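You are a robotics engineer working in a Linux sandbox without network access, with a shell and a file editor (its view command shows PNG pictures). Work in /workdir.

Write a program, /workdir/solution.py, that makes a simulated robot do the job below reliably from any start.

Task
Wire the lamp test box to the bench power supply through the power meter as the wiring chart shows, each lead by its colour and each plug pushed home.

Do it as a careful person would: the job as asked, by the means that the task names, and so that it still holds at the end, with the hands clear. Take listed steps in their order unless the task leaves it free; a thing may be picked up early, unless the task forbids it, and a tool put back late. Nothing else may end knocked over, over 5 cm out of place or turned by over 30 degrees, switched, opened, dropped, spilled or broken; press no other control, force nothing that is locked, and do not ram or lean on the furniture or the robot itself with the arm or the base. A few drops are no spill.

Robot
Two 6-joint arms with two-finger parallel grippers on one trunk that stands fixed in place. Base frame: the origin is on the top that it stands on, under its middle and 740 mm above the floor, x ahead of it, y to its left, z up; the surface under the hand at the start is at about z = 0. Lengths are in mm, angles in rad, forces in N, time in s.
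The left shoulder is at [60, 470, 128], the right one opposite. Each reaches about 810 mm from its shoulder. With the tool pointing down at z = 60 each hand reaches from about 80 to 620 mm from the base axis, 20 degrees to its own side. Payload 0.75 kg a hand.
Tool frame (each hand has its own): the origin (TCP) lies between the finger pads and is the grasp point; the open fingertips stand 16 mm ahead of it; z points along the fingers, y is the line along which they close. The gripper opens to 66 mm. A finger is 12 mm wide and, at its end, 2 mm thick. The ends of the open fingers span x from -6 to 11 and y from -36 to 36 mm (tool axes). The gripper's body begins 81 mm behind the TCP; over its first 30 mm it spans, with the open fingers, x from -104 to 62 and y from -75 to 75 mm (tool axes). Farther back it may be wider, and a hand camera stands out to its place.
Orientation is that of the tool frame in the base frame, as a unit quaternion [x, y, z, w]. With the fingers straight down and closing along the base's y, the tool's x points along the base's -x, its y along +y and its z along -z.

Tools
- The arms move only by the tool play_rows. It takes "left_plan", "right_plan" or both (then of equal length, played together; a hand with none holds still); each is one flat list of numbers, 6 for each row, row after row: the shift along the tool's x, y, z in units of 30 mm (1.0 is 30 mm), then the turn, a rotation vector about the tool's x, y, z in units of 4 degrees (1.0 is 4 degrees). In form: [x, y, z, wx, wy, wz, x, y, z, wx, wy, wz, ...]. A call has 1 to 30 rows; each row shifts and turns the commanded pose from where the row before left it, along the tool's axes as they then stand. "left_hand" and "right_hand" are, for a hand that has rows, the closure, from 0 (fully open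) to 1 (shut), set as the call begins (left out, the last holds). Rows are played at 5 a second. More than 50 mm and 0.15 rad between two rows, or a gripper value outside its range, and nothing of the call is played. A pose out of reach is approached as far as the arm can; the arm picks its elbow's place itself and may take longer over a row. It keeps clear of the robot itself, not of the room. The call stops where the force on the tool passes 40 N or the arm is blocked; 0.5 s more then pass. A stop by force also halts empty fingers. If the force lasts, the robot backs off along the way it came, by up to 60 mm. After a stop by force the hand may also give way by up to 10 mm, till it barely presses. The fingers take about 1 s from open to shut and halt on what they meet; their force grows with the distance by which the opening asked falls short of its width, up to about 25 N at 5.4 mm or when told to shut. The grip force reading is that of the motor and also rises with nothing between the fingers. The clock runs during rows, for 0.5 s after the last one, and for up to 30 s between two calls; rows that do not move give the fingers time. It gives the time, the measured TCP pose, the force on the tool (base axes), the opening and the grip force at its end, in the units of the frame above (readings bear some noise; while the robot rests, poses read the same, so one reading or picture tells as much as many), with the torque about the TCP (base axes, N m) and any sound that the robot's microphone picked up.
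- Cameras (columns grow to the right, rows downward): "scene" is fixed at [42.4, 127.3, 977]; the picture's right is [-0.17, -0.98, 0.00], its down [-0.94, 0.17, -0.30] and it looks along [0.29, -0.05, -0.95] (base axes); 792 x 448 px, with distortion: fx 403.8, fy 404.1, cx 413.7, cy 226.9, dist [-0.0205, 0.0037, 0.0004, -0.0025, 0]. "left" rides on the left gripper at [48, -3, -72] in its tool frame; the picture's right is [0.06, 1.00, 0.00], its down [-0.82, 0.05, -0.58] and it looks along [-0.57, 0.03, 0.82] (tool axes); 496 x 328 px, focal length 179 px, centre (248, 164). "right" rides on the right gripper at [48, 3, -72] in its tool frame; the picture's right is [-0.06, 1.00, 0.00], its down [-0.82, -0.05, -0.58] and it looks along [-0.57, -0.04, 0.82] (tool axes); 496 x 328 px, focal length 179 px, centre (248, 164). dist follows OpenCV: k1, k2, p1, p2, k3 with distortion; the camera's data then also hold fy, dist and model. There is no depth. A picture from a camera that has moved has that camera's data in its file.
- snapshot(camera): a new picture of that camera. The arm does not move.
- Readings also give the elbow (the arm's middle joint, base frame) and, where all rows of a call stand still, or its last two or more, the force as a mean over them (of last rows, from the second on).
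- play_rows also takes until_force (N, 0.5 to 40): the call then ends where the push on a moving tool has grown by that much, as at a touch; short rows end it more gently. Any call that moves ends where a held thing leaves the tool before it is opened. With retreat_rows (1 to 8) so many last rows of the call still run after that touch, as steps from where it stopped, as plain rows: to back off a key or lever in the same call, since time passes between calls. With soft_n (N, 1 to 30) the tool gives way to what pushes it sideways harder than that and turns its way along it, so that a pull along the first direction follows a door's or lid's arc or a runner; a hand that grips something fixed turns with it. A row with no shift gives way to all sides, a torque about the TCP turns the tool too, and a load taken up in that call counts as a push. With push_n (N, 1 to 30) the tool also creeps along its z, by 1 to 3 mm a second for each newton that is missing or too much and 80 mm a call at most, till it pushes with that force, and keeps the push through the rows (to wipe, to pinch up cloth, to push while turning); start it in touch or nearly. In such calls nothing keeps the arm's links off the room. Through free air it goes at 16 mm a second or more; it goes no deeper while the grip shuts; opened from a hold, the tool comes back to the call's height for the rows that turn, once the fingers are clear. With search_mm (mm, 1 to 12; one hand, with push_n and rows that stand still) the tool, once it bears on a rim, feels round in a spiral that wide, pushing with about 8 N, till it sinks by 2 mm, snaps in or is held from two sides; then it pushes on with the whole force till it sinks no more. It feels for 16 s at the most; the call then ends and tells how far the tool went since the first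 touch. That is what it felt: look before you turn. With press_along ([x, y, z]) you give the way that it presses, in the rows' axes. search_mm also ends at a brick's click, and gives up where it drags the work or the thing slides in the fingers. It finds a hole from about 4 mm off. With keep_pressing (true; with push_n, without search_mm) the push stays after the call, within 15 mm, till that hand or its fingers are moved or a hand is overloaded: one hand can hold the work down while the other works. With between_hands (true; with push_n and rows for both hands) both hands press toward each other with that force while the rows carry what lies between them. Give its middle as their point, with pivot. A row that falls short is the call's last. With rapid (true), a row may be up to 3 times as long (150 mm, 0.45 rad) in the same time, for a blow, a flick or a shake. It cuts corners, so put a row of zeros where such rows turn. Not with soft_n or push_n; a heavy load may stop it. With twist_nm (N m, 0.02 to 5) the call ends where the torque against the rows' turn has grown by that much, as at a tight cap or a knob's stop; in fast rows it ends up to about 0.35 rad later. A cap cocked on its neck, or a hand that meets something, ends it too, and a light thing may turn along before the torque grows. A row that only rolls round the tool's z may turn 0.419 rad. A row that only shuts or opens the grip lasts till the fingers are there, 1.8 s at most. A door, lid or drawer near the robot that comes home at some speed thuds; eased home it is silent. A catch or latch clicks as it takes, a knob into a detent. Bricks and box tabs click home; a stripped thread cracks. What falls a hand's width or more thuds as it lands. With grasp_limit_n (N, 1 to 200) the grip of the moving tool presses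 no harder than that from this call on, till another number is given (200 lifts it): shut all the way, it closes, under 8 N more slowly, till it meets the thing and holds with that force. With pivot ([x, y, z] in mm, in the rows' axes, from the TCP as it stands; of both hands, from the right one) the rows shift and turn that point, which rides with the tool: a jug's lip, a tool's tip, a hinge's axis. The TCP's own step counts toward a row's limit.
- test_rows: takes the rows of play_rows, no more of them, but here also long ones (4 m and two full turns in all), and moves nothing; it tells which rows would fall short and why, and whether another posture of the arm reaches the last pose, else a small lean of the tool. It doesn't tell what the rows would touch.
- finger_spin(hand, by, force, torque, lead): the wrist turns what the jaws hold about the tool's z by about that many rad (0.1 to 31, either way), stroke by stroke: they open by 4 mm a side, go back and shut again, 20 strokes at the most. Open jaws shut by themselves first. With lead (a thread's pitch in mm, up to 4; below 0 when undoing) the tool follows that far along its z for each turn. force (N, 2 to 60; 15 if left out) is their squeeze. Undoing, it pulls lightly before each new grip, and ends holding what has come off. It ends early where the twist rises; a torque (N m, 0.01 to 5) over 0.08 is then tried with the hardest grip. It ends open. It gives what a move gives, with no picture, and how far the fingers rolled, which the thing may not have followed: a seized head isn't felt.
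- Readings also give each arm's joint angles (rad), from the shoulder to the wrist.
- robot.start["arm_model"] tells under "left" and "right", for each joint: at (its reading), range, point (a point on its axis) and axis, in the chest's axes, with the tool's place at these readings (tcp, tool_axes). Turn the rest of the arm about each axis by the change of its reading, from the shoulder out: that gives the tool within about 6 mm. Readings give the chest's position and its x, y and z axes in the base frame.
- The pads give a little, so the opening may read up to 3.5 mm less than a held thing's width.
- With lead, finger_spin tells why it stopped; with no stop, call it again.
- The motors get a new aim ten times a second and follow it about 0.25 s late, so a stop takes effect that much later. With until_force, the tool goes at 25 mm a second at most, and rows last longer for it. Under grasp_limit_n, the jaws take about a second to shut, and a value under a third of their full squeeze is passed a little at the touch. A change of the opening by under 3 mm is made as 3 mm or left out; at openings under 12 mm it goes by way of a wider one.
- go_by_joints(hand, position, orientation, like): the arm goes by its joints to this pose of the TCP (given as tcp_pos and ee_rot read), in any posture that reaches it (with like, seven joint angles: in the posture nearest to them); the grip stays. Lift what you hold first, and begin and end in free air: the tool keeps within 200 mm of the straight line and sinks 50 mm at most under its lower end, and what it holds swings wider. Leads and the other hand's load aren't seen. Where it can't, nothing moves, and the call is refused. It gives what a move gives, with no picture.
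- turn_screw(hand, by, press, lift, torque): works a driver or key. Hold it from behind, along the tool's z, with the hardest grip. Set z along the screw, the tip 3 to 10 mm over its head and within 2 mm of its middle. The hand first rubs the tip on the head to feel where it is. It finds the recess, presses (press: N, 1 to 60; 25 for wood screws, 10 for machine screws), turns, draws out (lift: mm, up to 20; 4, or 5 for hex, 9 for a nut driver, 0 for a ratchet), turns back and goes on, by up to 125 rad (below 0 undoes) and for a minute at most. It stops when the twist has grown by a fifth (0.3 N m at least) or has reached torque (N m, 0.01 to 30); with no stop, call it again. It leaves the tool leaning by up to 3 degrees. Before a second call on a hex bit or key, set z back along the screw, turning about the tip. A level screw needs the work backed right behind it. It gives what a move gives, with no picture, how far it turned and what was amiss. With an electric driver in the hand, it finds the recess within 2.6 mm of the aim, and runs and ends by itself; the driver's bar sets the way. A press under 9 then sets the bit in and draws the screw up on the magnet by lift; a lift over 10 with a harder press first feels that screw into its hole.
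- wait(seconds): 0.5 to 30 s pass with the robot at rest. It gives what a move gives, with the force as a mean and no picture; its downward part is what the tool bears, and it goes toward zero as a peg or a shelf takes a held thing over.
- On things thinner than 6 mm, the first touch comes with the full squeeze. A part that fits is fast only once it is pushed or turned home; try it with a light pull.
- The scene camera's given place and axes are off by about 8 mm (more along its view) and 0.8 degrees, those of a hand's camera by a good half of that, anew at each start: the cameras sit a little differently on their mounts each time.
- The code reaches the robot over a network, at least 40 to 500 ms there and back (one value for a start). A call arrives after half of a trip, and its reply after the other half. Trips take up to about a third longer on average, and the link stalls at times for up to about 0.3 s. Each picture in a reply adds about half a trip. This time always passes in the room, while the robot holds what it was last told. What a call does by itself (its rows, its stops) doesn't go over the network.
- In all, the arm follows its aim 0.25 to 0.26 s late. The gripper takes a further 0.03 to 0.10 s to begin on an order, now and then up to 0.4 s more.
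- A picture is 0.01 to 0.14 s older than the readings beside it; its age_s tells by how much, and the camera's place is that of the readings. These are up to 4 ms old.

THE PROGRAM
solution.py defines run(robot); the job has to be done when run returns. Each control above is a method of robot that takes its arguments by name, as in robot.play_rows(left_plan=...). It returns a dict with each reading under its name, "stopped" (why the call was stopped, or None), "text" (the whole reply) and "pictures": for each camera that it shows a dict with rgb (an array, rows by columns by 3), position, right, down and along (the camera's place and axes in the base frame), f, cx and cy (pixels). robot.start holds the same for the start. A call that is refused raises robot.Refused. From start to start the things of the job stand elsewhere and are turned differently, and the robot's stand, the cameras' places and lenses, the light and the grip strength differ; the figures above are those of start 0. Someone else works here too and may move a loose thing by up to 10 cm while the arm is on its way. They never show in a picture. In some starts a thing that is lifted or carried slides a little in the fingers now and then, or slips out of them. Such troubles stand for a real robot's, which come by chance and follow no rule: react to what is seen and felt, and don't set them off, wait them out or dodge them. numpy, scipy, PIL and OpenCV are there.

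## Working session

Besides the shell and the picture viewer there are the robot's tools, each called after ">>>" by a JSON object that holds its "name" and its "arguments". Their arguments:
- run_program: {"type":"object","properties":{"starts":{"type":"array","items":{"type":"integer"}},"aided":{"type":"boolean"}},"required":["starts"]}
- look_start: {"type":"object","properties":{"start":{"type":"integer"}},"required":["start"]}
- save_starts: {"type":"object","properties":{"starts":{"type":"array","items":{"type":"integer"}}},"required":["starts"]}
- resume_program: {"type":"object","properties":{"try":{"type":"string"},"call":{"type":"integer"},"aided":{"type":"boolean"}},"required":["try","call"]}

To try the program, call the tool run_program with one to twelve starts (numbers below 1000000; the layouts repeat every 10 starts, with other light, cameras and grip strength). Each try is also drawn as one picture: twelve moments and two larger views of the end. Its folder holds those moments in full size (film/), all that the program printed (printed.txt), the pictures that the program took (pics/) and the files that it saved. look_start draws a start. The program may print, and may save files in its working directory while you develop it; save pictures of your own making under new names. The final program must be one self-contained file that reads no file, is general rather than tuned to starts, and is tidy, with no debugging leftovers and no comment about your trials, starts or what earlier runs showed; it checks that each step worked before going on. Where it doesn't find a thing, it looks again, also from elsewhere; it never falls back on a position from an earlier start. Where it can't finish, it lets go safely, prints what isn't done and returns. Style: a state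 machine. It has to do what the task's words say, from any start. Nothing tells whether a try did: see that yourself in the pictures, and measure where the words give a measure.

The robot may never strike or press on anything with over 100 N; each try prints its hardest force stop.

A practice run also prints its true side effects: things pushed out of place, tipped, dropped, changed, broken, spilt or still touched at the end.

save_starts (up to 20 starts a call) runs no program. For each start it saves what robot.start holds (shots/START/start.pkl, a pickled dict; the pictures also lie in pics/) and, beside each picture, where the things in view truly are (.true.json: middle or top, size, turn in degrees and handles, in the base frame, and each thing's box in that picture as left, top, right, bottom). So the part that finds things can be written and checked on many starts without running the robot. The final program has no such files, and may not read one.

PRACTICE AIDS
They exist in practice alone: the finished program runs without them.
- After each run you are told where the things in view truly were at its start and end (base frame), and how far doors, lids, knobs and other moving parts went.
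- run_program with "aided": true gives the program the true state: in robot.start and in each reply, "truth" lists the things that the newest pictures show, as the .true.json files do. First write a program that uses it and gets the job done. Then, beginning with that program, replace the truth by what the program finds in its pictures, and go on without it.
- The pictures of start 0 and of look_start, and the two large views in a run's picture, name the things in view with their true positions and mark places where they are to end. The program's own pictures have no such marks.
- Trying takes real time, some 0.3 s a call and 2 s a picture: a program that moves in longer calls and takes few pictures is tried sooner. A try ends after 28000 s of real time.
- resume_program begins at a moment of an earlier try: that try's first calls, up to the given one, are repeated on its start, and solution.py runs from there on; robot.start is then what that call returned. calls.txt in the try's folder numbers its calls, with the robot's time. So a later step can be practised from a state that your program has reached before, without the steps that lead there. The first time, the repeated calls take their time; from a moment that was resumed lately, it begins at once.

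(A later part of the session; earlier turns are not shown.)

```bash
cd /workdir && cat src/f_job.py
```

```text
# --------------------------------------------------------------------------------------- job

TERMINALS = [(name, index) for name, sockets in BOX_SOCKETS.items() for index in range(len(sockets))]
OPEN, NARROW, SHUT = 0.0, 0.62, 1.0  # closures: for looking, for straddling a plug, for holding

# Looks over the bench: x, y, z, then heading, tilt and lean in degrees.
SURVEY = {'left': [(330, 330, 190, 0, 0, 0), (310, 270, 120, 0, 25, 8), (290, 210, 125, -35, 22, 10),
                   (230, 240, 185, -30, 0, 0), (335, 160, 190, 0, 0, 0), (300, 120, 125, 35, 25, 0),
                   (300, 90, 115, 0, 35, 0), (230, 60, 180, 0, 0, -10), (303, 0, 115, 0, 28, -15)],
          'right': [(335, -130, 190, 0, 0, 0), (300, -140, 115, 0, 30, 0), (295, -100, 125, 35, 25, 0),
                    (230, -30, 180, 0, 0, 0), (290, -50, 125, -30, 25, 0), (300, 10, 115, 0, 28, 15),
                    (330, -40, 165, 10, 8, 15)]}


def in_degrees(pose):
    return np.array(pose, float) * [1, 1, 1, DEG, DEG, DEG]


@dataclass
class Move:
    """A plug to be taken by an arm for a socket. With a taker it is only laid down anew, for that arm."""
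    arm: Arm
    plug: Plug
    tilt: float
    lean: float
    cost: float
    terminal: tuple = None
    taker: Arm = None


class Job:
    """The state machine. Each state is a method that gives the next state."""

    def __init__(self, robot):
        self.body = Body(robot)
        self.boxes = self.body.boxes
        self.wiring = {}  # terminal -> colour that the chart asks for
        self.seated = self.body.seated
        self.loose = []  # (plug, clutter) of the plugs last seen on the bench
        self.move = self.grip = self.colour = None
        self.holding = False
        self.setbacks = 0

    def run(self):
        state = self.survey
        while state:
            mark(self, state)  #D
            try:
                state = state()
            except Trouble as trouble:
                print(f'{state.__name__}: {trouble}')
                log('TROUBLE', state.__name__, trouble)  #D
                self.setbacks += 1
                state = self.recover if self.setbacks <= MOST_SETBACKS and self.wiring else None
        self.finish()

    # Finding out where things are

    def survey(self):
        body, views = self.body, []
        for arm in (body.right, body.left):
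            body.park(body.other(arm))
            own = []
            for pose in SURVEY[arm.name]:
                body.travel(arm, in_degrees(pose))
                own.append(body.look(arm))
            arm.mount, error = fit_mount(own)
            log('mount', arm.name, arm.mount.round(1), round(error, 2))  #D
            arm.mount_known = True
            for view in own:
                view.place()
                view.paint()
            views += own
        seen = [(view, box) for view in views for box in find_boxes(view)]
        sockets = []
        for name in BOX_SIZE:
            own = [(view, box) for view, box in seen if box.name == name]
            if not own:
                raise Trouble(f'the {name} was not found')
            middle = min((box for _, box in own), key=lambda box: sum(np.linalg.norm(box.foot - b.foot) for _, b in own))
            self.boxes[name] = middle
            sockets += [s for view, box in own if np.linalg.norm(box.foot - middle.foot) < 45 for s in socket_sightings(view, [box])]
        arms = body.left, body.right
        error = calibrate(arms, self.boxes, sockets, [])
        log('calib1', len(sockets), round(error, 2))  #D
        sockets = [sighting for view in views for sighting in socket_sightings(view, self.boxes.values())]
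        found = [(view, plug) for view in views for colour in COLOURS for plug in self.plugs_in(view, colour)]
        marks = [[(view, view.project(plug.middle)) for view, plug in group] for group in group_plugs(found) if len(group) > 1]
        error = calibrate(arms, self.boxes, sockets, marks)
        log('calib2', len(sockets), [len(m) for m in marks], round(error, 2), *[(np.r_[a.offsets, a.mount_turn] / DEG).round(1) for a in arms], self.boxes)  #D
        self.loose = []
        for mark_ in group_plugs(found):
            view, plug = mark_[0]
            self.loose.append((plug, clutter(view, plug)))
        return self.read_chart

    def on_bench(self, points):
        clear = np.ones(points.shape[:-1], bool)
        for box in self.boxes.values():
            width, depth, _ = BOX_SIZE[box.name]
            clear &= block_distance(points, box, (0, -width / 2, -50), (depth + 200, width / 2, 50)) > 1
        return clear

    def plugs_in(self, view, colour):
        """The loose plugs of a colour in a picture."""
        seated = [self.seated_plug(terminal).middle for terminal in self.seated if self.wiring[terminal] == colour]
        return [plug for plug in find_plugs(view, colour, self.on_bench)
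                if all(np.linalg.norm(np.cross(unit(plug.middle - view.position), middle - view.position)) > 11 for middle in seated)]

    def seated_plug(self, terminal):
        box = self.boxes[terminal[0]]
        return Plug(self.wiring[terminal], box.socket(terminal[1]) - PLUG_FRONT * level(box.heading), level(box.heading))

    def read_chart(self):
        body, arm, meter = self.body, self.body.left, self.boxes['meter']
        orders = []
        for back, left, height, tilt in ((130, 0, 160, 35), (70, -15, 190, 35), (110, -25, 200, 40), (50, 10, 190, 25), (160, 20, 170, 40)):
            body.travel(arm, stance(meter.point(-back, left, height), meter.heading, tilt * DEG, -10 * DEG))
            order = chart_colours(body.look(arm), meter)
            if order and order in orders:
                self.wiring = dict(zip(TERMINALS, order))
                return self.next_lead
            orders.append(order)
        raise Trouble('the wiring chart could not be read')

    def open_terminals(self, colour=None):
        return [terminal for terminal, wanted in self.wiring.items() if terminal not in self.seated and colour in (None, wanted)]

    def next_lead(self):
        """Finish a lead that is begun; else take the one nearest to the boxes that lies free."""
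        colours = [colour for colour in COLOURS if self.open_terminals(colour)]
        if not colours:
            return None

        def urgency(colour):
            own = [plug.middle[0] - 300 * mess for plug, mess in self.loose if plug.colour == colour]
            return len(self.open_terminals(colour)) == 1, np.mean(own) if own else 0.0

        self.colour = max(colours, key=urgency)
        return self.find_plugs

    def find_plugs(self):
        """Look over the bench, first where the lead is expected, till its loose plugs are seen."""
        body, colour = self.body, self.colour
        wanted = len(self.open_terminals(colour))
        spots = [plug.middle for plug, _ in self.loose if plug.colour == colour]
        expected = np.mean(spots, 0) if spots else self.seated_plug(self.open_terminals(colour)[0]).middle - [90, 0, 0]
        places = [np.array([x, y, 0.0]) for x in (345, 235) for y in range(-260, 481, 120)]
        places.sort(key=lambda place: np.linalg.norm((place - expected) * [1.5, 1, 0]))
        found = []
        for place in [expected.clip([190, -260, 0], [350, 480, 0])] + places:
            arm = body.left if place[1] > (-10 if body.right.tool()[0][1] < -300 else 50) else body.right
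            body.park(body.other(arm))
            leans = [stance([place[0], place[1], 150], 0, 0, -arm.side * lean * DEG) for lean in (0, 10, 20)]
            pose = next((pose for pose in leans if arm.room(pose) > 0), None)
            if pose is None:
                continue
            body.travel(arm, pose, closure=OPEN)
            view = body.look(arm)
            found += [(view, plug) for plug in self.plugs_in(view, colour)]
            groups = group_plugs(found)
            log('found', colour, [(g[0][1].middle.round(), round(heading_of(g[0][1].axis) / DEG), round(g[0][1].match, 2), round(clutter(*g[0]), 2)) for g in groups])  #D
            if len(groups) >= wanted:
                break
        if not found:
            raise Trouble(f'no loose {colour} plug was found')
        self.loose = [pair for pair in self.loose if pair[0].colour != colour]
        self.loose += [(group[0][1], clutter(*group[0])) for group in groups]
        return self.choose_move

    # Planning

    def grasp_stance(self, plug, tilt, lean):
        """The pose in which the fingertips stand on the bench on either side of a plug's body."""
        heading = heading_of(plug.axis)
        axes = tool_axes(heading, tilt, lean)
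        depth = (tool_axes(0, tilt) @ FINGERTIP)[2]
        above = -depth - PLUG_RADIUS + (0.5 + 7 * abs(np.sin(lean))) / np.cos(lean)
        return stance(plug.middle - GRIP_BACK * plug.axis + above * np.cross(axes[:, 1], -plug.axis), heading, tilt, lean)

    def best_grasp(self, arm, plug, tilts):
        """The least awkward way for an arm to take a plug, or None."""
        moves = []
        for tilt in tilts:
            for lean in np.arange(-36, 37, 4) * DEG:
                pose = self.grasp_stance(plug, tilt, lean)
                room = min(arm.room(pose), arm.room(raised(pose, 55)))
                if room < 0.02:
                    continue
                gap = min(self.body.gap(arm, arm.joints_for(raised(pose, up)), 26, alone=True) for up in (0, 20, 40))
                if gap > 2:
                    cost = (lean / (12 * DEG)) ** 2 + max(9 - gap, 0) ** 2 / 10 + 20 * max(0.15 - room, 0) + abs(tilt - GRIP_TILT) / (10 * DEG)
                    moves.append(Move(arm, plug, tilt, lean, cost))
        return min(moves, key=lambda move: move.cost, default=None)

    def plugging(self, arm, terminal, grip):
        """How awkward it is for an arm to plug a socket, and the best lean of the hand for it."""
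        box = self.boxes[terminal[0]]
        socket, inward = box.socket(terminal[1]), level(box.heading)
        if box.name == 'lamp' and arm is self.body.left:
            return np.inf, 0.0
        lever = abs(np.cross(socket - arm.shoulder, inward)[2])
        choices = [(np.inf, 0.0)]
        for lean in np.arange(-30, 36, 5) * DEG:
            home, start = (grip.stance_for(socket + depth * inward, box.heading, lean) for depth in (17, -32))
            room = min(arm.room(home), arm.room(raised(start, 25)))
            if room > 0.03:
                gap = self.body.gap(arm, arm.joints_for(home), 20, alone=True)
                wanted = 30 * DEG if box.name == 'lamp' else 0
                choices.append((4 * abs(lean - wanted) + 30 * max(0.25 - room, 0) + 0.8 * max(4 - gap, 0), lean))
        cost, lean = min(choices)
        return cost + max(lever - 440, 0) / 20, lean

    def choose_move(self):
        terminals = self.open_terminals(self.colour)
        plugs = [(plug, mess) for plug, mess in self.loose if plug.colour == self.colour]
        arms = self.body.left, self.body.right
        moves = []
        for terminal in terminals:
            efforts = [self.plugging(arm, terminal, Grip.usual(self.colour))[0] for arm in arms]
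            for plug, mess in plugs:
                drawback = 25 * mess
                if len(terminals) == 2:
                    # The other plug stays clear of the boxes if the lead's bend lies on this socket's
                    # side, and the lead stays untwisted if its left plug goes to the left socket.
                    side = 1 if terminal == terminals[0] else -1
                    on_left = sum(np.sign(np.cross(plug.axis, plug.middle - other.middle)[2]) for other, _ in plugs)
                    drawback += 12 * side * plug.axis[1] + 4 * (on_left * side < 0)
                for arm, effort in zip(arms, efforts):
                    direct = self.best_grasp(arm, plug, [GRIP_TILT])
                    handing = self.best_grasp(arm, plug, np.array([-10, 0, 12, 24, 36]) * DEG)
                    if direct:
                        moves.append(replace(direct, cost=direct.cost + drawback + effort, terminal=terminal))
                    if handing:
                        moves.append(replace(handing, cost=handing.cost + drawback + min(efforts) + 6, terminal=terminal,
                                             taker=arms[np.argmin(efforts)]))
        moves = [move for move in moves if np.isfinite(move.cost)]
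        if not moves:
            raise Trouble(f'no {self.colour} plug can be reached')
        self.move = move = min(moves, key=lambda move: move.cost)
        log('move', self.colour, move.arm.name, move.terminal, 'for ' + move.taker.name if move.taker else '', move.plug.middle.round(), 'tilt', round(move.tilt / DEG), 'lean', round(move.lean / DEG), 'cost', round(move.cost, 1))  #D
        return self.pick

    # Taking a plug

    def pick(self):
        body, move = self.body, self.move
        arm, plug = move.arm, move.plug
        body.park(body.other(arm))
        body.travel(arm, raised(self.grasp_stance(plug, move.tilt, move.lean), 55), closure=NARROW)
        for height in (24, 4):
            view = body.look(arm)
            near = [seen for seen in self.plugs_in(view, self.colour)
                    if np.linalg.norm(seen.middle - plug.middle) < 16 and seen.axis @ plug.axis > 0.9]
            if not near:
                raise Trouble(f'the {self.colour} plug is not where it was seen')
            plug = near[0]
            log('plug', plug.middle.round(1), round(heading_of(plug.axis) / DEG, 1), round(plug.match, 2), 'clutter', round(clutter(view, plug), 2))  #D
            note(view, plug)  #D
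            pose = self.grasp_stance(plug, move.tilt, move.lean)
            if body.go(arm, raised(pose, height), until_force=18) or arm.tool()[0][2] > pose[2] + height + 6:
                raise Trouble('something lies in the way of the fingers')
            body.settle(arm, raised(pose, height), 3.0 if height < 10 else 6.0)
        body.follow(arm, arm.line(arm.pose(), raised(pose, -2.5), 2.5), free=False)
        touching = arm.aim + arm.bracing(arm.joints, -5 * UP, pose[:3])
        body.play(arm, [touching])
        log('touch err', (arm.tool()[0] - pose[:3]).round(1))  #D
        body.grip(arm, SHUT)
        position, axes = arm.tool()
        frame = tool_axes(0, move.tilt)
        middle = (axes.T @ (plug.middle - position)) @ frame.T
        log('in hand', middle.round(1), 'w', arm.opening)  #D
        middle = [middle[0], 0, (middle[2] + (plug.middle - pose[:3]) @ tool_axes(*pose[3:]) @ frame[2]) / 2]
        self.grip = Grip(self.colour, middle @ frame, move.tilt)
        self.loose = [pair for pair in self.loose if pair[0] is not move.plug]
        if not 8.5 < arm.opening < 13:
            raise Trouble(f'the fingers did not close on the {self.colour} plug alone')
        body.go(arm, raised(pose, 55), step=8)
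        view = body.look(arm)
        self.grip, match = fit_grip(view, self.grip, np.array([1.5, 0.5, 0.6, 3, 1.5]))
        log('grip', show_grip(self.grip), round(match, 2))  #D
        note(view, self.grip.plug(*arm.tool()))  #D
        if arm.opening < 8.5:
            raise Trouble(f'the {self.colour} plug is not in the fingers')
        return self.lay_down if move.taker else self.carry

    def lay_down(self):
        """Lay the plug where the arm that has to plug it in can take it well."""
        body, move, grip = self.body, self.move, self.grip
        arm, socket = move.arm, self.seated_plug(move.terminal).middle
        anchors = [plug.middle - 25 * plug.axis for plug in self.seated.values() if plug.colour == self.colour]
        crowd = [plug.middle for plug, _ in self.loose] + [plug.middle - 70 * plug.axis for plug in self.seated.values()]
        choices = []
        for x in range(200, 321, 30):
            for y in socket[1] + np.arange(-120, 121, 30):
                for heading in np.arange(-90, 91, 15) * DEG:
                    plug = Plug(self.colour, np.array([x, y, PLUG_RADIUS]), level(heading))
                    if any(np.linalg.norm(plug.middle - 25 * plug.axis - anchor) > 190 for anchor in anchors):
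                        continue
                    pose = grip.stance_for(plug.tip, heading, 0.0)
                    taking = self.grasp_stance(plug, GRIP_TILT, 0.0)
                    room = min(arm.room(pose), arm.room(raised(pose, 55)), move.taker.room(taking), move.taker.room(raised(taking, 55)))
                    if room > 0.06 and min(body.gap(arm, arm.joints_for(pose), 26, alone=True),
                                           body.gap(move.taker, move.taker.joints_for(taking), 26, alone=True)) > 9:
                        cost = abs(wrap(heading - heading_of(move.plug.axis))) + np.linalg.norm(plug.middle - move.plug.middle) / 150
                        cost += sum(max(60 - np.linalg.norm((plug.middle - spot)[:2]), 0) for spot in crowd) / 15
                        choices.append((cost - 6 * min(room, 0.25), pose, plug))
        if not choices:
            raise Trouble('there is no place to lay the plug down')
        _, pose, plug = min(choices, key=lambda choice: choice[0])
        log('lay', plug.middle, round(heading_of(plug.axis) / DEG))  #D
        body.travel(arm, raised(pose, 45), grip)
        body.go(arm, raised(pose, 1), step=8, free=False)
        body.grip(arm, NARROW)
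        self.grip = None
        body.go(arm, raised(pose, 60))
        self.loose.append((plug, 0.0))
        return self.find_plugs

    # Plugging it in

    def carry(self):
        body, arm, (name, index) = self.body, self.move.arm, self.move.terminal
        box = self.boxes[name]
        self.socket, self.doubt = box.socket(index), 9.0 * np.eye(3)
        self.lean = self.plugging(arm, (name, index), self.grip)[1]
        log('lean', round(self.lean / DEG))  #D
        body.travel(arm, raised(self.socket_stance(36), 25), self.grip)
        body.go(arm, self.socket_stance(32), step=6)
        self.sight_socket(wide=True)
        return self.hold_lamp if name == 'lamp' else self.line_up

    def socket_stance(self, gap):
        """The pose that holds the pin's tip this far in front of the socket."""
        heading = self.boxes[self.move.terminal[0]].heading
        return self.grip.stance_for(self.socket - gap * level(heading), heading, self.lean)

    def tip_error(self):
        """The gap between the pin's tip and the panel, and how far the tip is off the socket's axis."""
        heading = self.boxes[self.move.terminal[0]].heading
        error = (self.socket - self.grip.plug(*self.move.arm.tool()).tip) @ rot_z(heading)
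        return error[0], np.linalg.norm(error[1:])

    def sight_socket(self, wide=False):
        """Take a picture, and from it the plug's place in the fingers and the socket's place."""
        arm, (name, index) = self.move.arm, self.move.terminal
        box, collar = self.boxes[name], BOX_SOCKETS[name][index][1]
        inward = level(box.heading)
        view = self.body.look(arm)
        if wide:
            steps = np.arange(-16, 16.1, 1.0)
            grid = self.socket + steps[:, None, None] * np.cross(UP, inward) + steps[:, None] * UP
            scores = np.nan_to_num(collar_score(view, grid, box.heading, collar))
            scores = cv2.GaussianBlur(scores.astype(np.float32), (0, 0), 1)
            log('wide', round(float(scores.max()), 2), (grid[np.unravel_index(scores.argmax(), scores.shape)] - self.socket).round())  #D
            if scores.max() < 0.5:
                raise Trouble(f'the socket of the {name} is not where it was seen')
            self.socket = grid[np.unravel_index(scores.argmax(), scores.shape)]

        def on_panel(pixels):
            rays = view.rays(pixels)
            return view.position + rays * ((self.socket - view.position) @ inward / np.maximum(rays @ inward, 1e-3))[:, None]

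        def on_collar(pixels):
            return np.linalg.norm(on_panel(pixels) - self.socket, axis=1) < COLLAR_RADIUS + 1.5

        def behind_plug(pixels):
            plug = self.grip.plug(*arm.tool())
            parts = PLUG_SHELL[0], PLUG_PIN
            return np.min([outside_distance(view.project(cone_points(plug, part)), pixels) for part in parts], 0) < 2.5

        match = 0.0
        if self.tip_error()[0] > 18:
            self.grip, match = fit_grip(view, self.grip, np.array([1.0, 0.3, 0.3, 4, 1.0]), on_collar)
        if arm.opening < 8.5:
            raise Trouble(f'the {self.colour} plug is no longer held well')
        centre, quality = fit_collar(view, self.socket, box.heading, behind_plug)
        sight = unit(centre - view.position)
        noise = 0.06 * np.eye(3) + 4.0 * np.outer(sight, sight)
        self.doubt = self.doubt + 0.25 * np.eye(3)
        log('collar', ((centre - self.socket) @ rot_z(box.heading)).round(1), 'q', round(quality, 1), 'grip', show_grip(self.grip), round(match, 2))  #D
        if quality > 2.5 and np.linalg.norm(centre - self.socket) < 12:
            gain = self.doubt @ np.linalg.inv(self.doubt + noise)
            self.socket, self.doubt = self.socket + gain @ (centre - self.socket), self.doubt - gain @ self.doubt
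        log('   tip error', ((self.socket - self.grip.plug(*arm.tool()).tip) @ rot_z(box.heading)).round(1))  #D
        note(view, self.grip.plug(*arm.tool()), (self.socket, box.heading))  #D
        truth_gap(self)  #D

    def holds(self):
        """Poses of the free hand with its fingertips on the lamp box's top, beside the lens, the best first.
        The nearer they are to the line of the push, the less the box can turn about them."""
        body, lamp, worker = self.body, self.boxes['lamp'], self.move.arm
        arm, line = body.other(worker), BOX_SOCKETS['lamp'][self.move.terminal[1]][0]
        busy = np.vstack([worker.balls(worker.joints_for(self.socket_stance(gap)), 24) for gap in (32, 8, -17)])
        others = [box for box in self.boxes.values() if box is not lamp]
        choices = []
        for inward, left in itertools.product((20, 34, 120), range(line, 46, 12)):
            spot = lamp.point(inward, left, LAMP_TOP)
            for angles in itertools.product(range(-105, -14, 15), (15, 25, 35, 43, 50, 57), (-30, -15, 0, 15)):
                angles = np.array(angles) * DEG
                pose = stance(spot - tool_axes(*angles) @ FINGERTIP, *angles)
                room = min(arm.room(pose), arm.room(raised(pose, 25)))
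                if room > 0.03:
                    balls = np.vstack([arm.balls(arm.joints_for(raised(pose, up)), 0)[10:] for up in (0, 25)])
                    gap = min(ball_gap(balls, busy), *[(box_distance(balls[:, :3], box) - balls[:, 3]).min() + 12 for box in others])
                    if gap > 12:
                        cost = (left - line) + max(30 - gap, 0) + 150 * max(0.2 - room, 0) + 10 * (angles[1] + abs(angles[2]))
                        choices.append((cost, pose, spot))
        return sorted(choices, key=lambda choice: choice[0])

    def hold_lamp(self):
        """Press the light lamp box onto the bench with the free hand's fingertips."""
        body, arm = self.body, self.body.other(self.move.arm)
        for score, pose, spot in self.holds()[:20]:
            if body.route(arm, raised(pose, 25), 36.0):
                break
        else:
            raise Trouble('the free hand cannot reach the lamp box')
        log('hold', round(score), (pose / [1, 1, 1, DEG, DEG, DEG]).round())  #D
        body.travel(arm, raised(pose, 25), closure=SHUT)
        body.go(arm, raised(pose, 8))
        body.settle(arm, raised(pose, 8), 2.5)
        self.holding = True
        body.follow(arm, arm.line(arm.pose(), raised(pose, -3), 3.0), free=False)
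        lead = arm.bracing(arm.joints, -HOLD_FORCE * (UP + 0.25 * level(self.boxes['lamp'].heading)), spot)
        body.play(arm, np.linspace(arm.aim, arm.aim + lead, 7)[1:], still=2)
        log('holding', (arm.tool()[0] - pose[:3]).round(1), arm.force)  #D
        return self.line_up

    def let_lamp_go(self):
        body, arm = self.body, self.body.left
        if self.holding:
            self.holding = False
            pose = arm.pose()
            body.play(arm, np.linspace(arm.aim, arm.joints + arm.lag, 5)[1:], still=0)
            body.go(arm, raised(pose, 35))
            body.park(arm)

    def line_up(self):
        """Bring the tip to the socket in ever shorter steps, all forward, so that no joint turns back."""
        body, arm = self.body, self.move.arm
        for gap in (20, 11, 6, 3):
            body.go(arm, self.socket_stance(gap), step=4.0)
            self.sight_socket()
        return self.enter

    def enter(self):
        body, arm = self.body, self.move.arm
        for depth, least in ((7, 1.5), (11, 5.5)):
            body.go(arm, self.socket_stance(-depth), step=2.5, free=False)
            gap, off = self.tip_error()
            log('entered', round(gap, 1), round(off, 1))  #D
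            if gap < -5.5:
                self.tries = 0
                return self.push_home
            if gap > -least:
                break
        self.sight_socket()
        self.tries = getattr(self, 'tries', 0) + 1
        if self.tries > 2:
            raise Trouble('the pin does not find the hole')
        body.go(arm, self.socket_stance(24), step=5.0)
        return self.line_up

    def push_home(self):
        body, arm = self.body, self.move.arm
        inward = level(self.boxes[self.move.terminal[0]].heading)
        for force in (22, 27, 32):
            plug = self.grip.plug(*arm.tool())
            pose = arm.pose()
            pose[:3] += (self.tip_error()[0] + PLUG_TIP - PLUG_FRONT) * inward
            start, home = arm.joints, arm.joints_for(pose)
            lead = arm.bracing(home, force * inward, plug.tip)
            rise = [start + arm.lag + share * (home - start + lead) for share in (0.15, 0.3, 0.45, 0.6, 0.72, 0.82, 0.9, 0.96, 1, 1, 1)]
            fall = [home + arm.lag + share * lead for share in (0.75, 0.5, 0.25, 0.1)]
            body.sounds.clear()
            body.play(arm, rise + fall)
            log('pushed', force, np.round(self.tip_error(), 1), body.sounds)  #D
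            if any('snap' in sound for sound in body.sounds):
                self.seated[self.move.terminal] = self.seated_plug(self.move.terminal)
                return self.release
            if self.tip_error()[0] < -25:
                break
            self.sight_socket()
        raise Trouble('the plug does not go home')

    def release(self):
        body, arm = self.body, self.move.arm
        body.play(arm, [arm.joints + arm.lag], still=0)
        body.grip(arm, 0.7)
        self.grip = None
        pose = arm.pose()
        pose[:3] -= 40 * arm.tool()[1][:, 2]
        body.go(arm, pose, step=8)
        self.let_lamp_go()
        return self.next_lead

    def recover(self):
        return None

    def finish(self):
        missing = self.open_terminals() if self.wiring else TERMINALS
        print('all plugs are home' if not missing else f'not done: {missing}')


MOST_SETBACKS = 0
LAMP_TOP, HOLD_FORCE = 88.0, 26.0


def run(robot):
    robot = Counted(robot)  #D
    return dev_run(robot)  #D
    Job(robot).run()
```

```bash
cd /workdir && cat src/e_robot.py src/c_arm.py
```

```text
# ------------------------------------------------------------------------------------ motion

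class Trouble(Exception):
    """A step did not work out."""


class Body:
    """The two arms and what they hear: plays moves, and keeps them clear of the boxes."""

    def __init__(self, robot):
        self.robot = robot
        self.left, self.right = Arm('left', robot.start), Arm('right', robot.start)
        self.boxes = {}
        self.seated = {}  # terminal -> the plug that is home in it
        self.sounds = []

    def other(self, arm):
        return self.right if arm is self.left else self.left

    def look(self, arm):
        picture = self.robot.snapshot(camera=arm.name)['pictures'][arm.name]
        view = View(picture, arm, arm.joints.copy(), arm.opening)
        dump(view, picture)  #D
        return view

    def play(self, arm, aims, still=1, closure=None, **options):
        """Play joint aims as rows. Gives why the robot stopped, or None."""
        steps, last = [], arm.aim
        for aim in aims:
            (start, start_axes), (end, end_axes) = arm.chain(last)[:2], arm.chain(aim)[:2]
            size = max(np.linalg.norm(end - start) / 42, np.linalg.norm(turn_between(start_axes, end_axes)) / 0.13)
            steps += list(np.linspace(last, aim, int(size) + 2)[1:])
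            last = aim
        steps += [last] * still
        if closure is not None:
            arm.closure = options[arm.name + '_hand'] = closure
        for first in range(0, len(steps), 30):
            part = [arm.aim] + steps[first:first + 30]
            poses = [arm.chain(aim)[:2] for aim in part]
            rows = [np.r_[axes.T @ (goal - position) / 30, turn_between(axes, goal_axes) / (4 * DEG)]
                    for (position, axes), (goal, goal_axes) in zip(poses, poses[1:])]
            reply = self.robot.play_rows(**{arm.name + '_plan': np.concatenate(rows).tolist()}, **options)
            arm.aim = part[-1]
            self.take(reply)
            trace(arm, reply)  #D
            if reply['stopped']:
                reached = np.argmin([np.abs(aim - arm.lag - arm.joints).max() for aim in part])
                arm.aim = arm.joints.copy() if 'now the measured' in reply['text'] else part[reached]
                arm.lag, arm.way = np.zeros(6), np.zeros(6)
                return reply['stopped']
        return None

    def take(self, reply):
        self.left.read(reply)
        self.right.read(reply)
        self.sounds += [line for line in reply['text'].splitlines() if 'heard' in line]

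    def follow(self, arm, path, free=True, **options):
        """Move along joint angles, leading each joint by what its friction holds it back."""
        aims, last = [], arm.joints
        for joints in path:
            way = np.where(np.abs(joints - last) > 0.0011, np.sign(joints - last), arm.way)
            arm.lag, arm.way = arm.lag + (way - arm.way) * STICTION, way
            last = np.where(np.abs(joints - last) > 0.0011, joints, last)
            aims.append(joints + arm.lag)
        before = arm.joints  #D
        stopped = self.play(arm, aims, **options)
        log('           moved', ((path[-1] - before) * 1000).round().astype(int), 'miss', ((arm.joints - path[-1]) * 1000).round().astype(int), (arm.tool()[0] - arm.tool(path[-1])[0]).round(1), 'q', arm.joints.round(2))  #D
        if free and not stopped:
            arm.lag = (arm.aim - arm.joints).clip(-0.04, 0.04)
        return stopped

    def go(self, arm, pose, step=12.0, **options):
        path = arm.line(arm.pose(), pose, step)
        if path is None:
            raise Trouble(f'the {arm.name} hand cannot reach its place')
        return self.follow(arm, path, **options)

    def settle(self, arm, pose, within):
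        for _ in range(2):
            if np.linalg.norm(arm.tool()[0] - pose[:3]) < within:
                break
            self.go(arm, pose)

    def grip(self, arm, closure):
        self.play(arm, [], still=2 + int(5 * abs(closure - arm.closure)), closure=closure)

    def gap(self, arm, joints, opening=None, alone=False):
        """The least gap between the arm and the bench (which the fingertips may touch), the boxes,
        the seated plugs and, unless it is taken to be alone, the other arm."""
        balls, other = arm.balls(joints, arm.opening if opening is None else opening), self.other(arm)
        gaps = [(balls[6:, 2] - balls[6:, 3]).min() + 6]
        gaps += [(box_distance(balls[:, :3], box) - balls[:, 3]).min() for box in self.boxes.values()]
        gaps += [ball_gap(balls, plug.balls()) for plug in self.seated.values()]
        if not alone:
            gaps.append(ball_gap(balls, other.balls(other.joints, other.opening)) - 8)
        return min(gaps)

    def route(self, arm, goal, step, grip=None):
        """Joint angles of the shortest clear way to a pose: straight, or up, across and down."""
        start, goal_joints = arm.pose(), arm.joints_for(goal)
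        if goal_joints is None:
            return None
        need = min(8.0, self.gap(arm, arm.joints) - 1, self.gap(arm, goal_joints) - 1)
        lowest = min(start[2], goal[2], 70.0) - 2
        choices = []
        for height in (75, 105, 135, 170, 210):
            ends = [raised(pose, max(height - pose[2], 0)) for pose in (start, goal)]
            choices.append(ends)
            for back, tilt in ((40, 10), (90, 0)):
                middle = (ends[0] + ends[1]) / 2
                outward = heading_of(middle[:3] - arm.shoulder)
                heading = outward + (wrap(start[3] - outward) + wrap(goal[3] - outward)) / 2
                choices.append([ends[0], stance(middle[:3] - [back, 0, 0], heading, tilt * DEG), ends[1]])
        for vias in choices:
            corners = [start] + [via for via in vias if np.abs(via - start).max() > 1 and np.abs(via - goal).max() > 1] + [goal]
            legs = [arm.line(first, second, step) for first, second in zip(corners, corners[1:])]
            if any(leg is None for leg in legs):
                continue
            path = [joints for leg in legs for joints in leg]
            between = [(first + second) / 2 for first, second in zip(path, path[1:])]
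            if all(self.passes(arm, joints, need, lowest, grip) for joints in path + between):
                return path
        return None

    def passes(self, arm, joints, need, lowest, grip):
        position, axes = arm.tool(joints)
        if grip and min(box_distance(grip.plug(position, axes).tip, box) for box in self.boxes.values()) < 8:
            return False
        return position[2] > lowest and self.gap(arm, joints) > need

    def travel(self, arm, goal, grip=None, **options):
        path = self.route(arm, goal, 22.0 if grip else 36.0, grip)
        if path is None:
            raise Trouble(f'the {arm.name} hand finds no clear way')
        stopped = self.follow(arm, path, still=2, **options)
        if stopped:
            raise Trouble(f'the {arm.name} hand was stopped on its way: {stopped}')

    def park(self, arm):
        place = stance([270, 400 * arm.side, 215], -0.25 * arm.side, 0.0)
        if np.linalg.norm(arm.tool()[0] - place[:3]) > 25:
            self.travel(arm, place)


# -------------------------------------------------------------------------------------- arms

UPPER_ARM, ELBOW_BEND, FOREARM, WRIST_TO_TCP = np.hypot(300, 60), np.arctan2(60, 300), 300.0, 199.8
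JOINT_LOW = np.array([-3.0, -1.75, 0.52, -2.9, 0.25, -2.95])
JOINT_HIGH = np.array([3.0, 1.17, 2.75, 2.9, 2.12, 2.95])
STIFFNESS = np.array([72.0, 260.0, 250.0, 60.0, 160.0, 40.0])  # of the joints' servos, N m / rad
STICTION = np.array([3.0, 7.0, 7.0, 1.5, 1.5, 3.0]) / 1000  # how far a joint stops short of its aim


def stance(position, heading, tilt, lean=0.0):
    """A pose of the tool: its place, and the three angles of tool_axes."""
    return np.r_[position, heading, tilt, lean]


def raised(pose, height):
    return pose + [0, 0, height, 0, 0, 0]


def hand_balls(opening):
    """The hand as balls (x, y, z, radius) in tool axes; the first six are its fingertips."""
    half = opening / 2
    balls = [(x, side * (half + 1), 14, 2) for x in (-1, 2.5, 6) for side in (-1, 1)]
    for side in (-1, 1):
        for z, thick, width in ((2, 4, 8), (-12, 7, 12), (-27, 10, 17), (-44, 13, 23), (-64, 13, 25)):
            balls += [(1 + x * max(width - thick, 0), side * (half + thick + 1), z, thick + 1) for x in (-1, 1)]
    balls += [(x, y, -94, 16) for x in (-24, 14) for y in (-63, -38, -13, 13, 38, 63)]
    balls += [(48, 0, -80, 17), (-52, 0, -122, 26), (-10, 0, -130, 38), (0, 0, -170, 46), (0, 0, -210, 48)]
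    balls += [(-84, y, z, 22) for y in (-11, 11) for z in (-100, -120)]
    return np.array(balls, float)


def block_distance(points, box, low, high):
    local = (points - box.foot) @ rot_z(box.heading)
    beyond = np.maximum(np.array(low) - local, local - np.array(high))
    return np.linalg.norm(beyond.clip(0), axis=-1) + beyond.max(-1).clip(None, 0)


def box_distance(points, box):
    width, depth, height = BOX_SIZE[box.name]
    distance = block_distance(points, box, (0, -width / 2, -50), (depth, width / 2, height))
    if box.name == 'supply':
        knobs = block_distance(points, box, (-13, -55, 63), (0, -31, 117))
        distance = np.minimum(distance, knobs)
    return distance


def ball_gap(first, second):
    return (np.linalg.norm(first[:, None, :3] - second[:, :3], axis=-1) - first[:, None, 3] - second[:, 3]).min()


class Arm:
    """One arm. Joint angles are as the motors read them; poses are where the tool truly is."""

    def __init__(self, name, reading):
        self.name = name
        self.side = 1 if name == 'left' else -1
        self.shoulder = np.array([60.0, 470.0 * self.side, 128.0])
        self.offsets = np.zeros(6)
        self.read(reading)
        picture = reading['pictures'][name]
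        axes = Rotation.from_quat(reading[name + '_ee_rot']).as_matrix()
        given = axes.T @ np.column_stack([picture['right'], picture['down'], picture['along']])
        self.mount = axes.T @ (np.array(picture['position']) - reading[name + '_tcp_pos'])
        self.mount_axes = Rotation.from_matrix(given).as_matrix()
        self.mount_known = False
        self.mount_turn = np.zeros(3)
        self.aim = self.joints.copy()
        self.lag, self.way = np.zeros(6), np.zeros(6)
        self.closure = 0.0

    def read(self, reading):
        self.joints = np.delete(np.array(reading[self.name + '_joint angles'], float), 2)
        self.opening = float(reading[self.name + '_width'])
        self.force = np.array(reading.get(self.name + '_mean force', reading[self.name + '_force']), float)

    def chain(self, angles):
        """The tool's place and axes, the elbow, the wrist, and the joints' axes."""
        way = -self.side
        waist = rot_z(way * angles[0])
        elbow = self.shoulder + UPPER_ARM * waist @ rot_y(angles[1] + ELBOW_BEND) @ UP
        forearm = waist @ rot_y(angles[1] + angles[2])
        wrist = elbow + FOREARM * forearm[:, 2]
        rolled = forearm @ rot_z(way * angles[3])
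        axes = rolled @ rot_y(angles[4]) @ rot_z(way * angles[5])
        pivots = np.array([way * UP, waist[:, 1], waist[:, 1], way * forearm[:, 2], rolled[:, 1], way * axes[:, 2]])
        return wrist + WRIST_TO_TCP * axes[:, 2], axes, elbow, wrist, pivots

    def tool(self, joints=None):
        return self.chain((self.joints if joints is None else joints) + self.offsets)[:2]

    def pose(self):
        position, axes = self.tool()
        best = Rotation.from_matrix(axes @ rot_y(np.pi).T).as_euler('ZXY')
        return stance(position, best[0], -best[2], best[1])

    def camera(self, joints):
        position, axes = self.tool(joints)
        return position + axes @ self.mount, axes @ self.mount_axes @ turn(self.mount_turn)

    def joints_for(self, pose):
        """The joint angles of a pose; None if it is out of reach."""
        way, axes = -self.side, tool_axes(*pose[3:])
        wrist = pose[:3] - WRIST_TO_TCP * axes[:, 2] - self.shoulder
        cosine = (wrist @ wrist - UPPER_ARM ** 2 - FOREARM ** 2) / (2 * UPPER_ARM * FOREARM)
        if abs(cosine) >= 1:
            return None
        bend, azimuth = np.arccos(cosine), heading_of(wrist)
        upper = np.arctan2(np.hypot(*wrist[:2]), wrist[2]) - np.arctan2(FOREARM * np.sin(bend), UPPER_ARM + FOREARM * cosine)
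        hand = (rot_z(azimuth) @ rot_y(upper + bend)).T @ axes
        return np.array([way * azimuth, upper - ELBOW_BEND, bend + ELBOW_BEND, way * np.arctan2(hand[1, 2], hand[0, 2]),
                         np.arccos(hand[2, 2]), way * np.arctan2(hand[2, 1], -hand[2, 0])]) - self.offsets

    def room(self, pose):
        """How far a pose keeps from the joints' limits (below 0: out of reach)."""
        joints = self.joints_for(pose)
        return -1.0 if joints is None else min((joints - JOINT_LOW).min(), (JOINT_HIGH - joints).min())

    def bracing(self, joints, force, point):
        """How far the aims must lead the joints for the soft servos to put a force on a point."""
        _, _, elbow, wrist, pivots = self.chain(joints + self.offsets)
        origins = np.array([self.shoulder, self.shoulder, elbow, wrist, wrist, wrist])
        return np.cross(pivots, point - origins) @ force / 1000 / STIFFNESS

    def balls(self, joints, opening):
        """The hand and the forearm as balls (x, y, z, radius)."""
        position, axes, elbow, wrist, _ = self.chain(joints + self.offsets)
        hand = hand_balls(opening)
        hand[:, :3] = position + hand[:, :3] @ axes.T
        forearm = np.linspace(wrist, elbow, 7)[1:]
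        return np.vstack([hand, np.column_stack([forearm, np.full(6, 42.0)])])

    def line(self, start, end, step):
        """Joint angles along a straight move, short enough for one row each; None if out of reach."""
        start, end = start.copy(), end.copy()
        for pose in (start, end):
            outward = heading_of(pose[:3] - WRIST_TO_TCP * tool_axes(*pose[3:])[:, 2] - self.shoulder)
            pose[3] = outward + wrap(pose[3] - outward)
        change = end - start
        count = int(np.ceil(max(np.linalg.norm(change[:3]) / step, np.linalg.norm(change[3:]) / min(0.11, step / 200), 1)))
        path = [self.joints_for(start + change * k / count) for k in range(count + 1)]
        if any(joints is None for joints in path) or np.abs(np.diff(path, axis=0)).max() > 0.5:
            return None
        inside = (np.array(path[1:]) > JOINT_LOW - 0.05) & (np.array(path[1:]) < JOINT_HIGH + 0.05)
        return path[1:] if inside[len(inside) // 4:].all() else None
```

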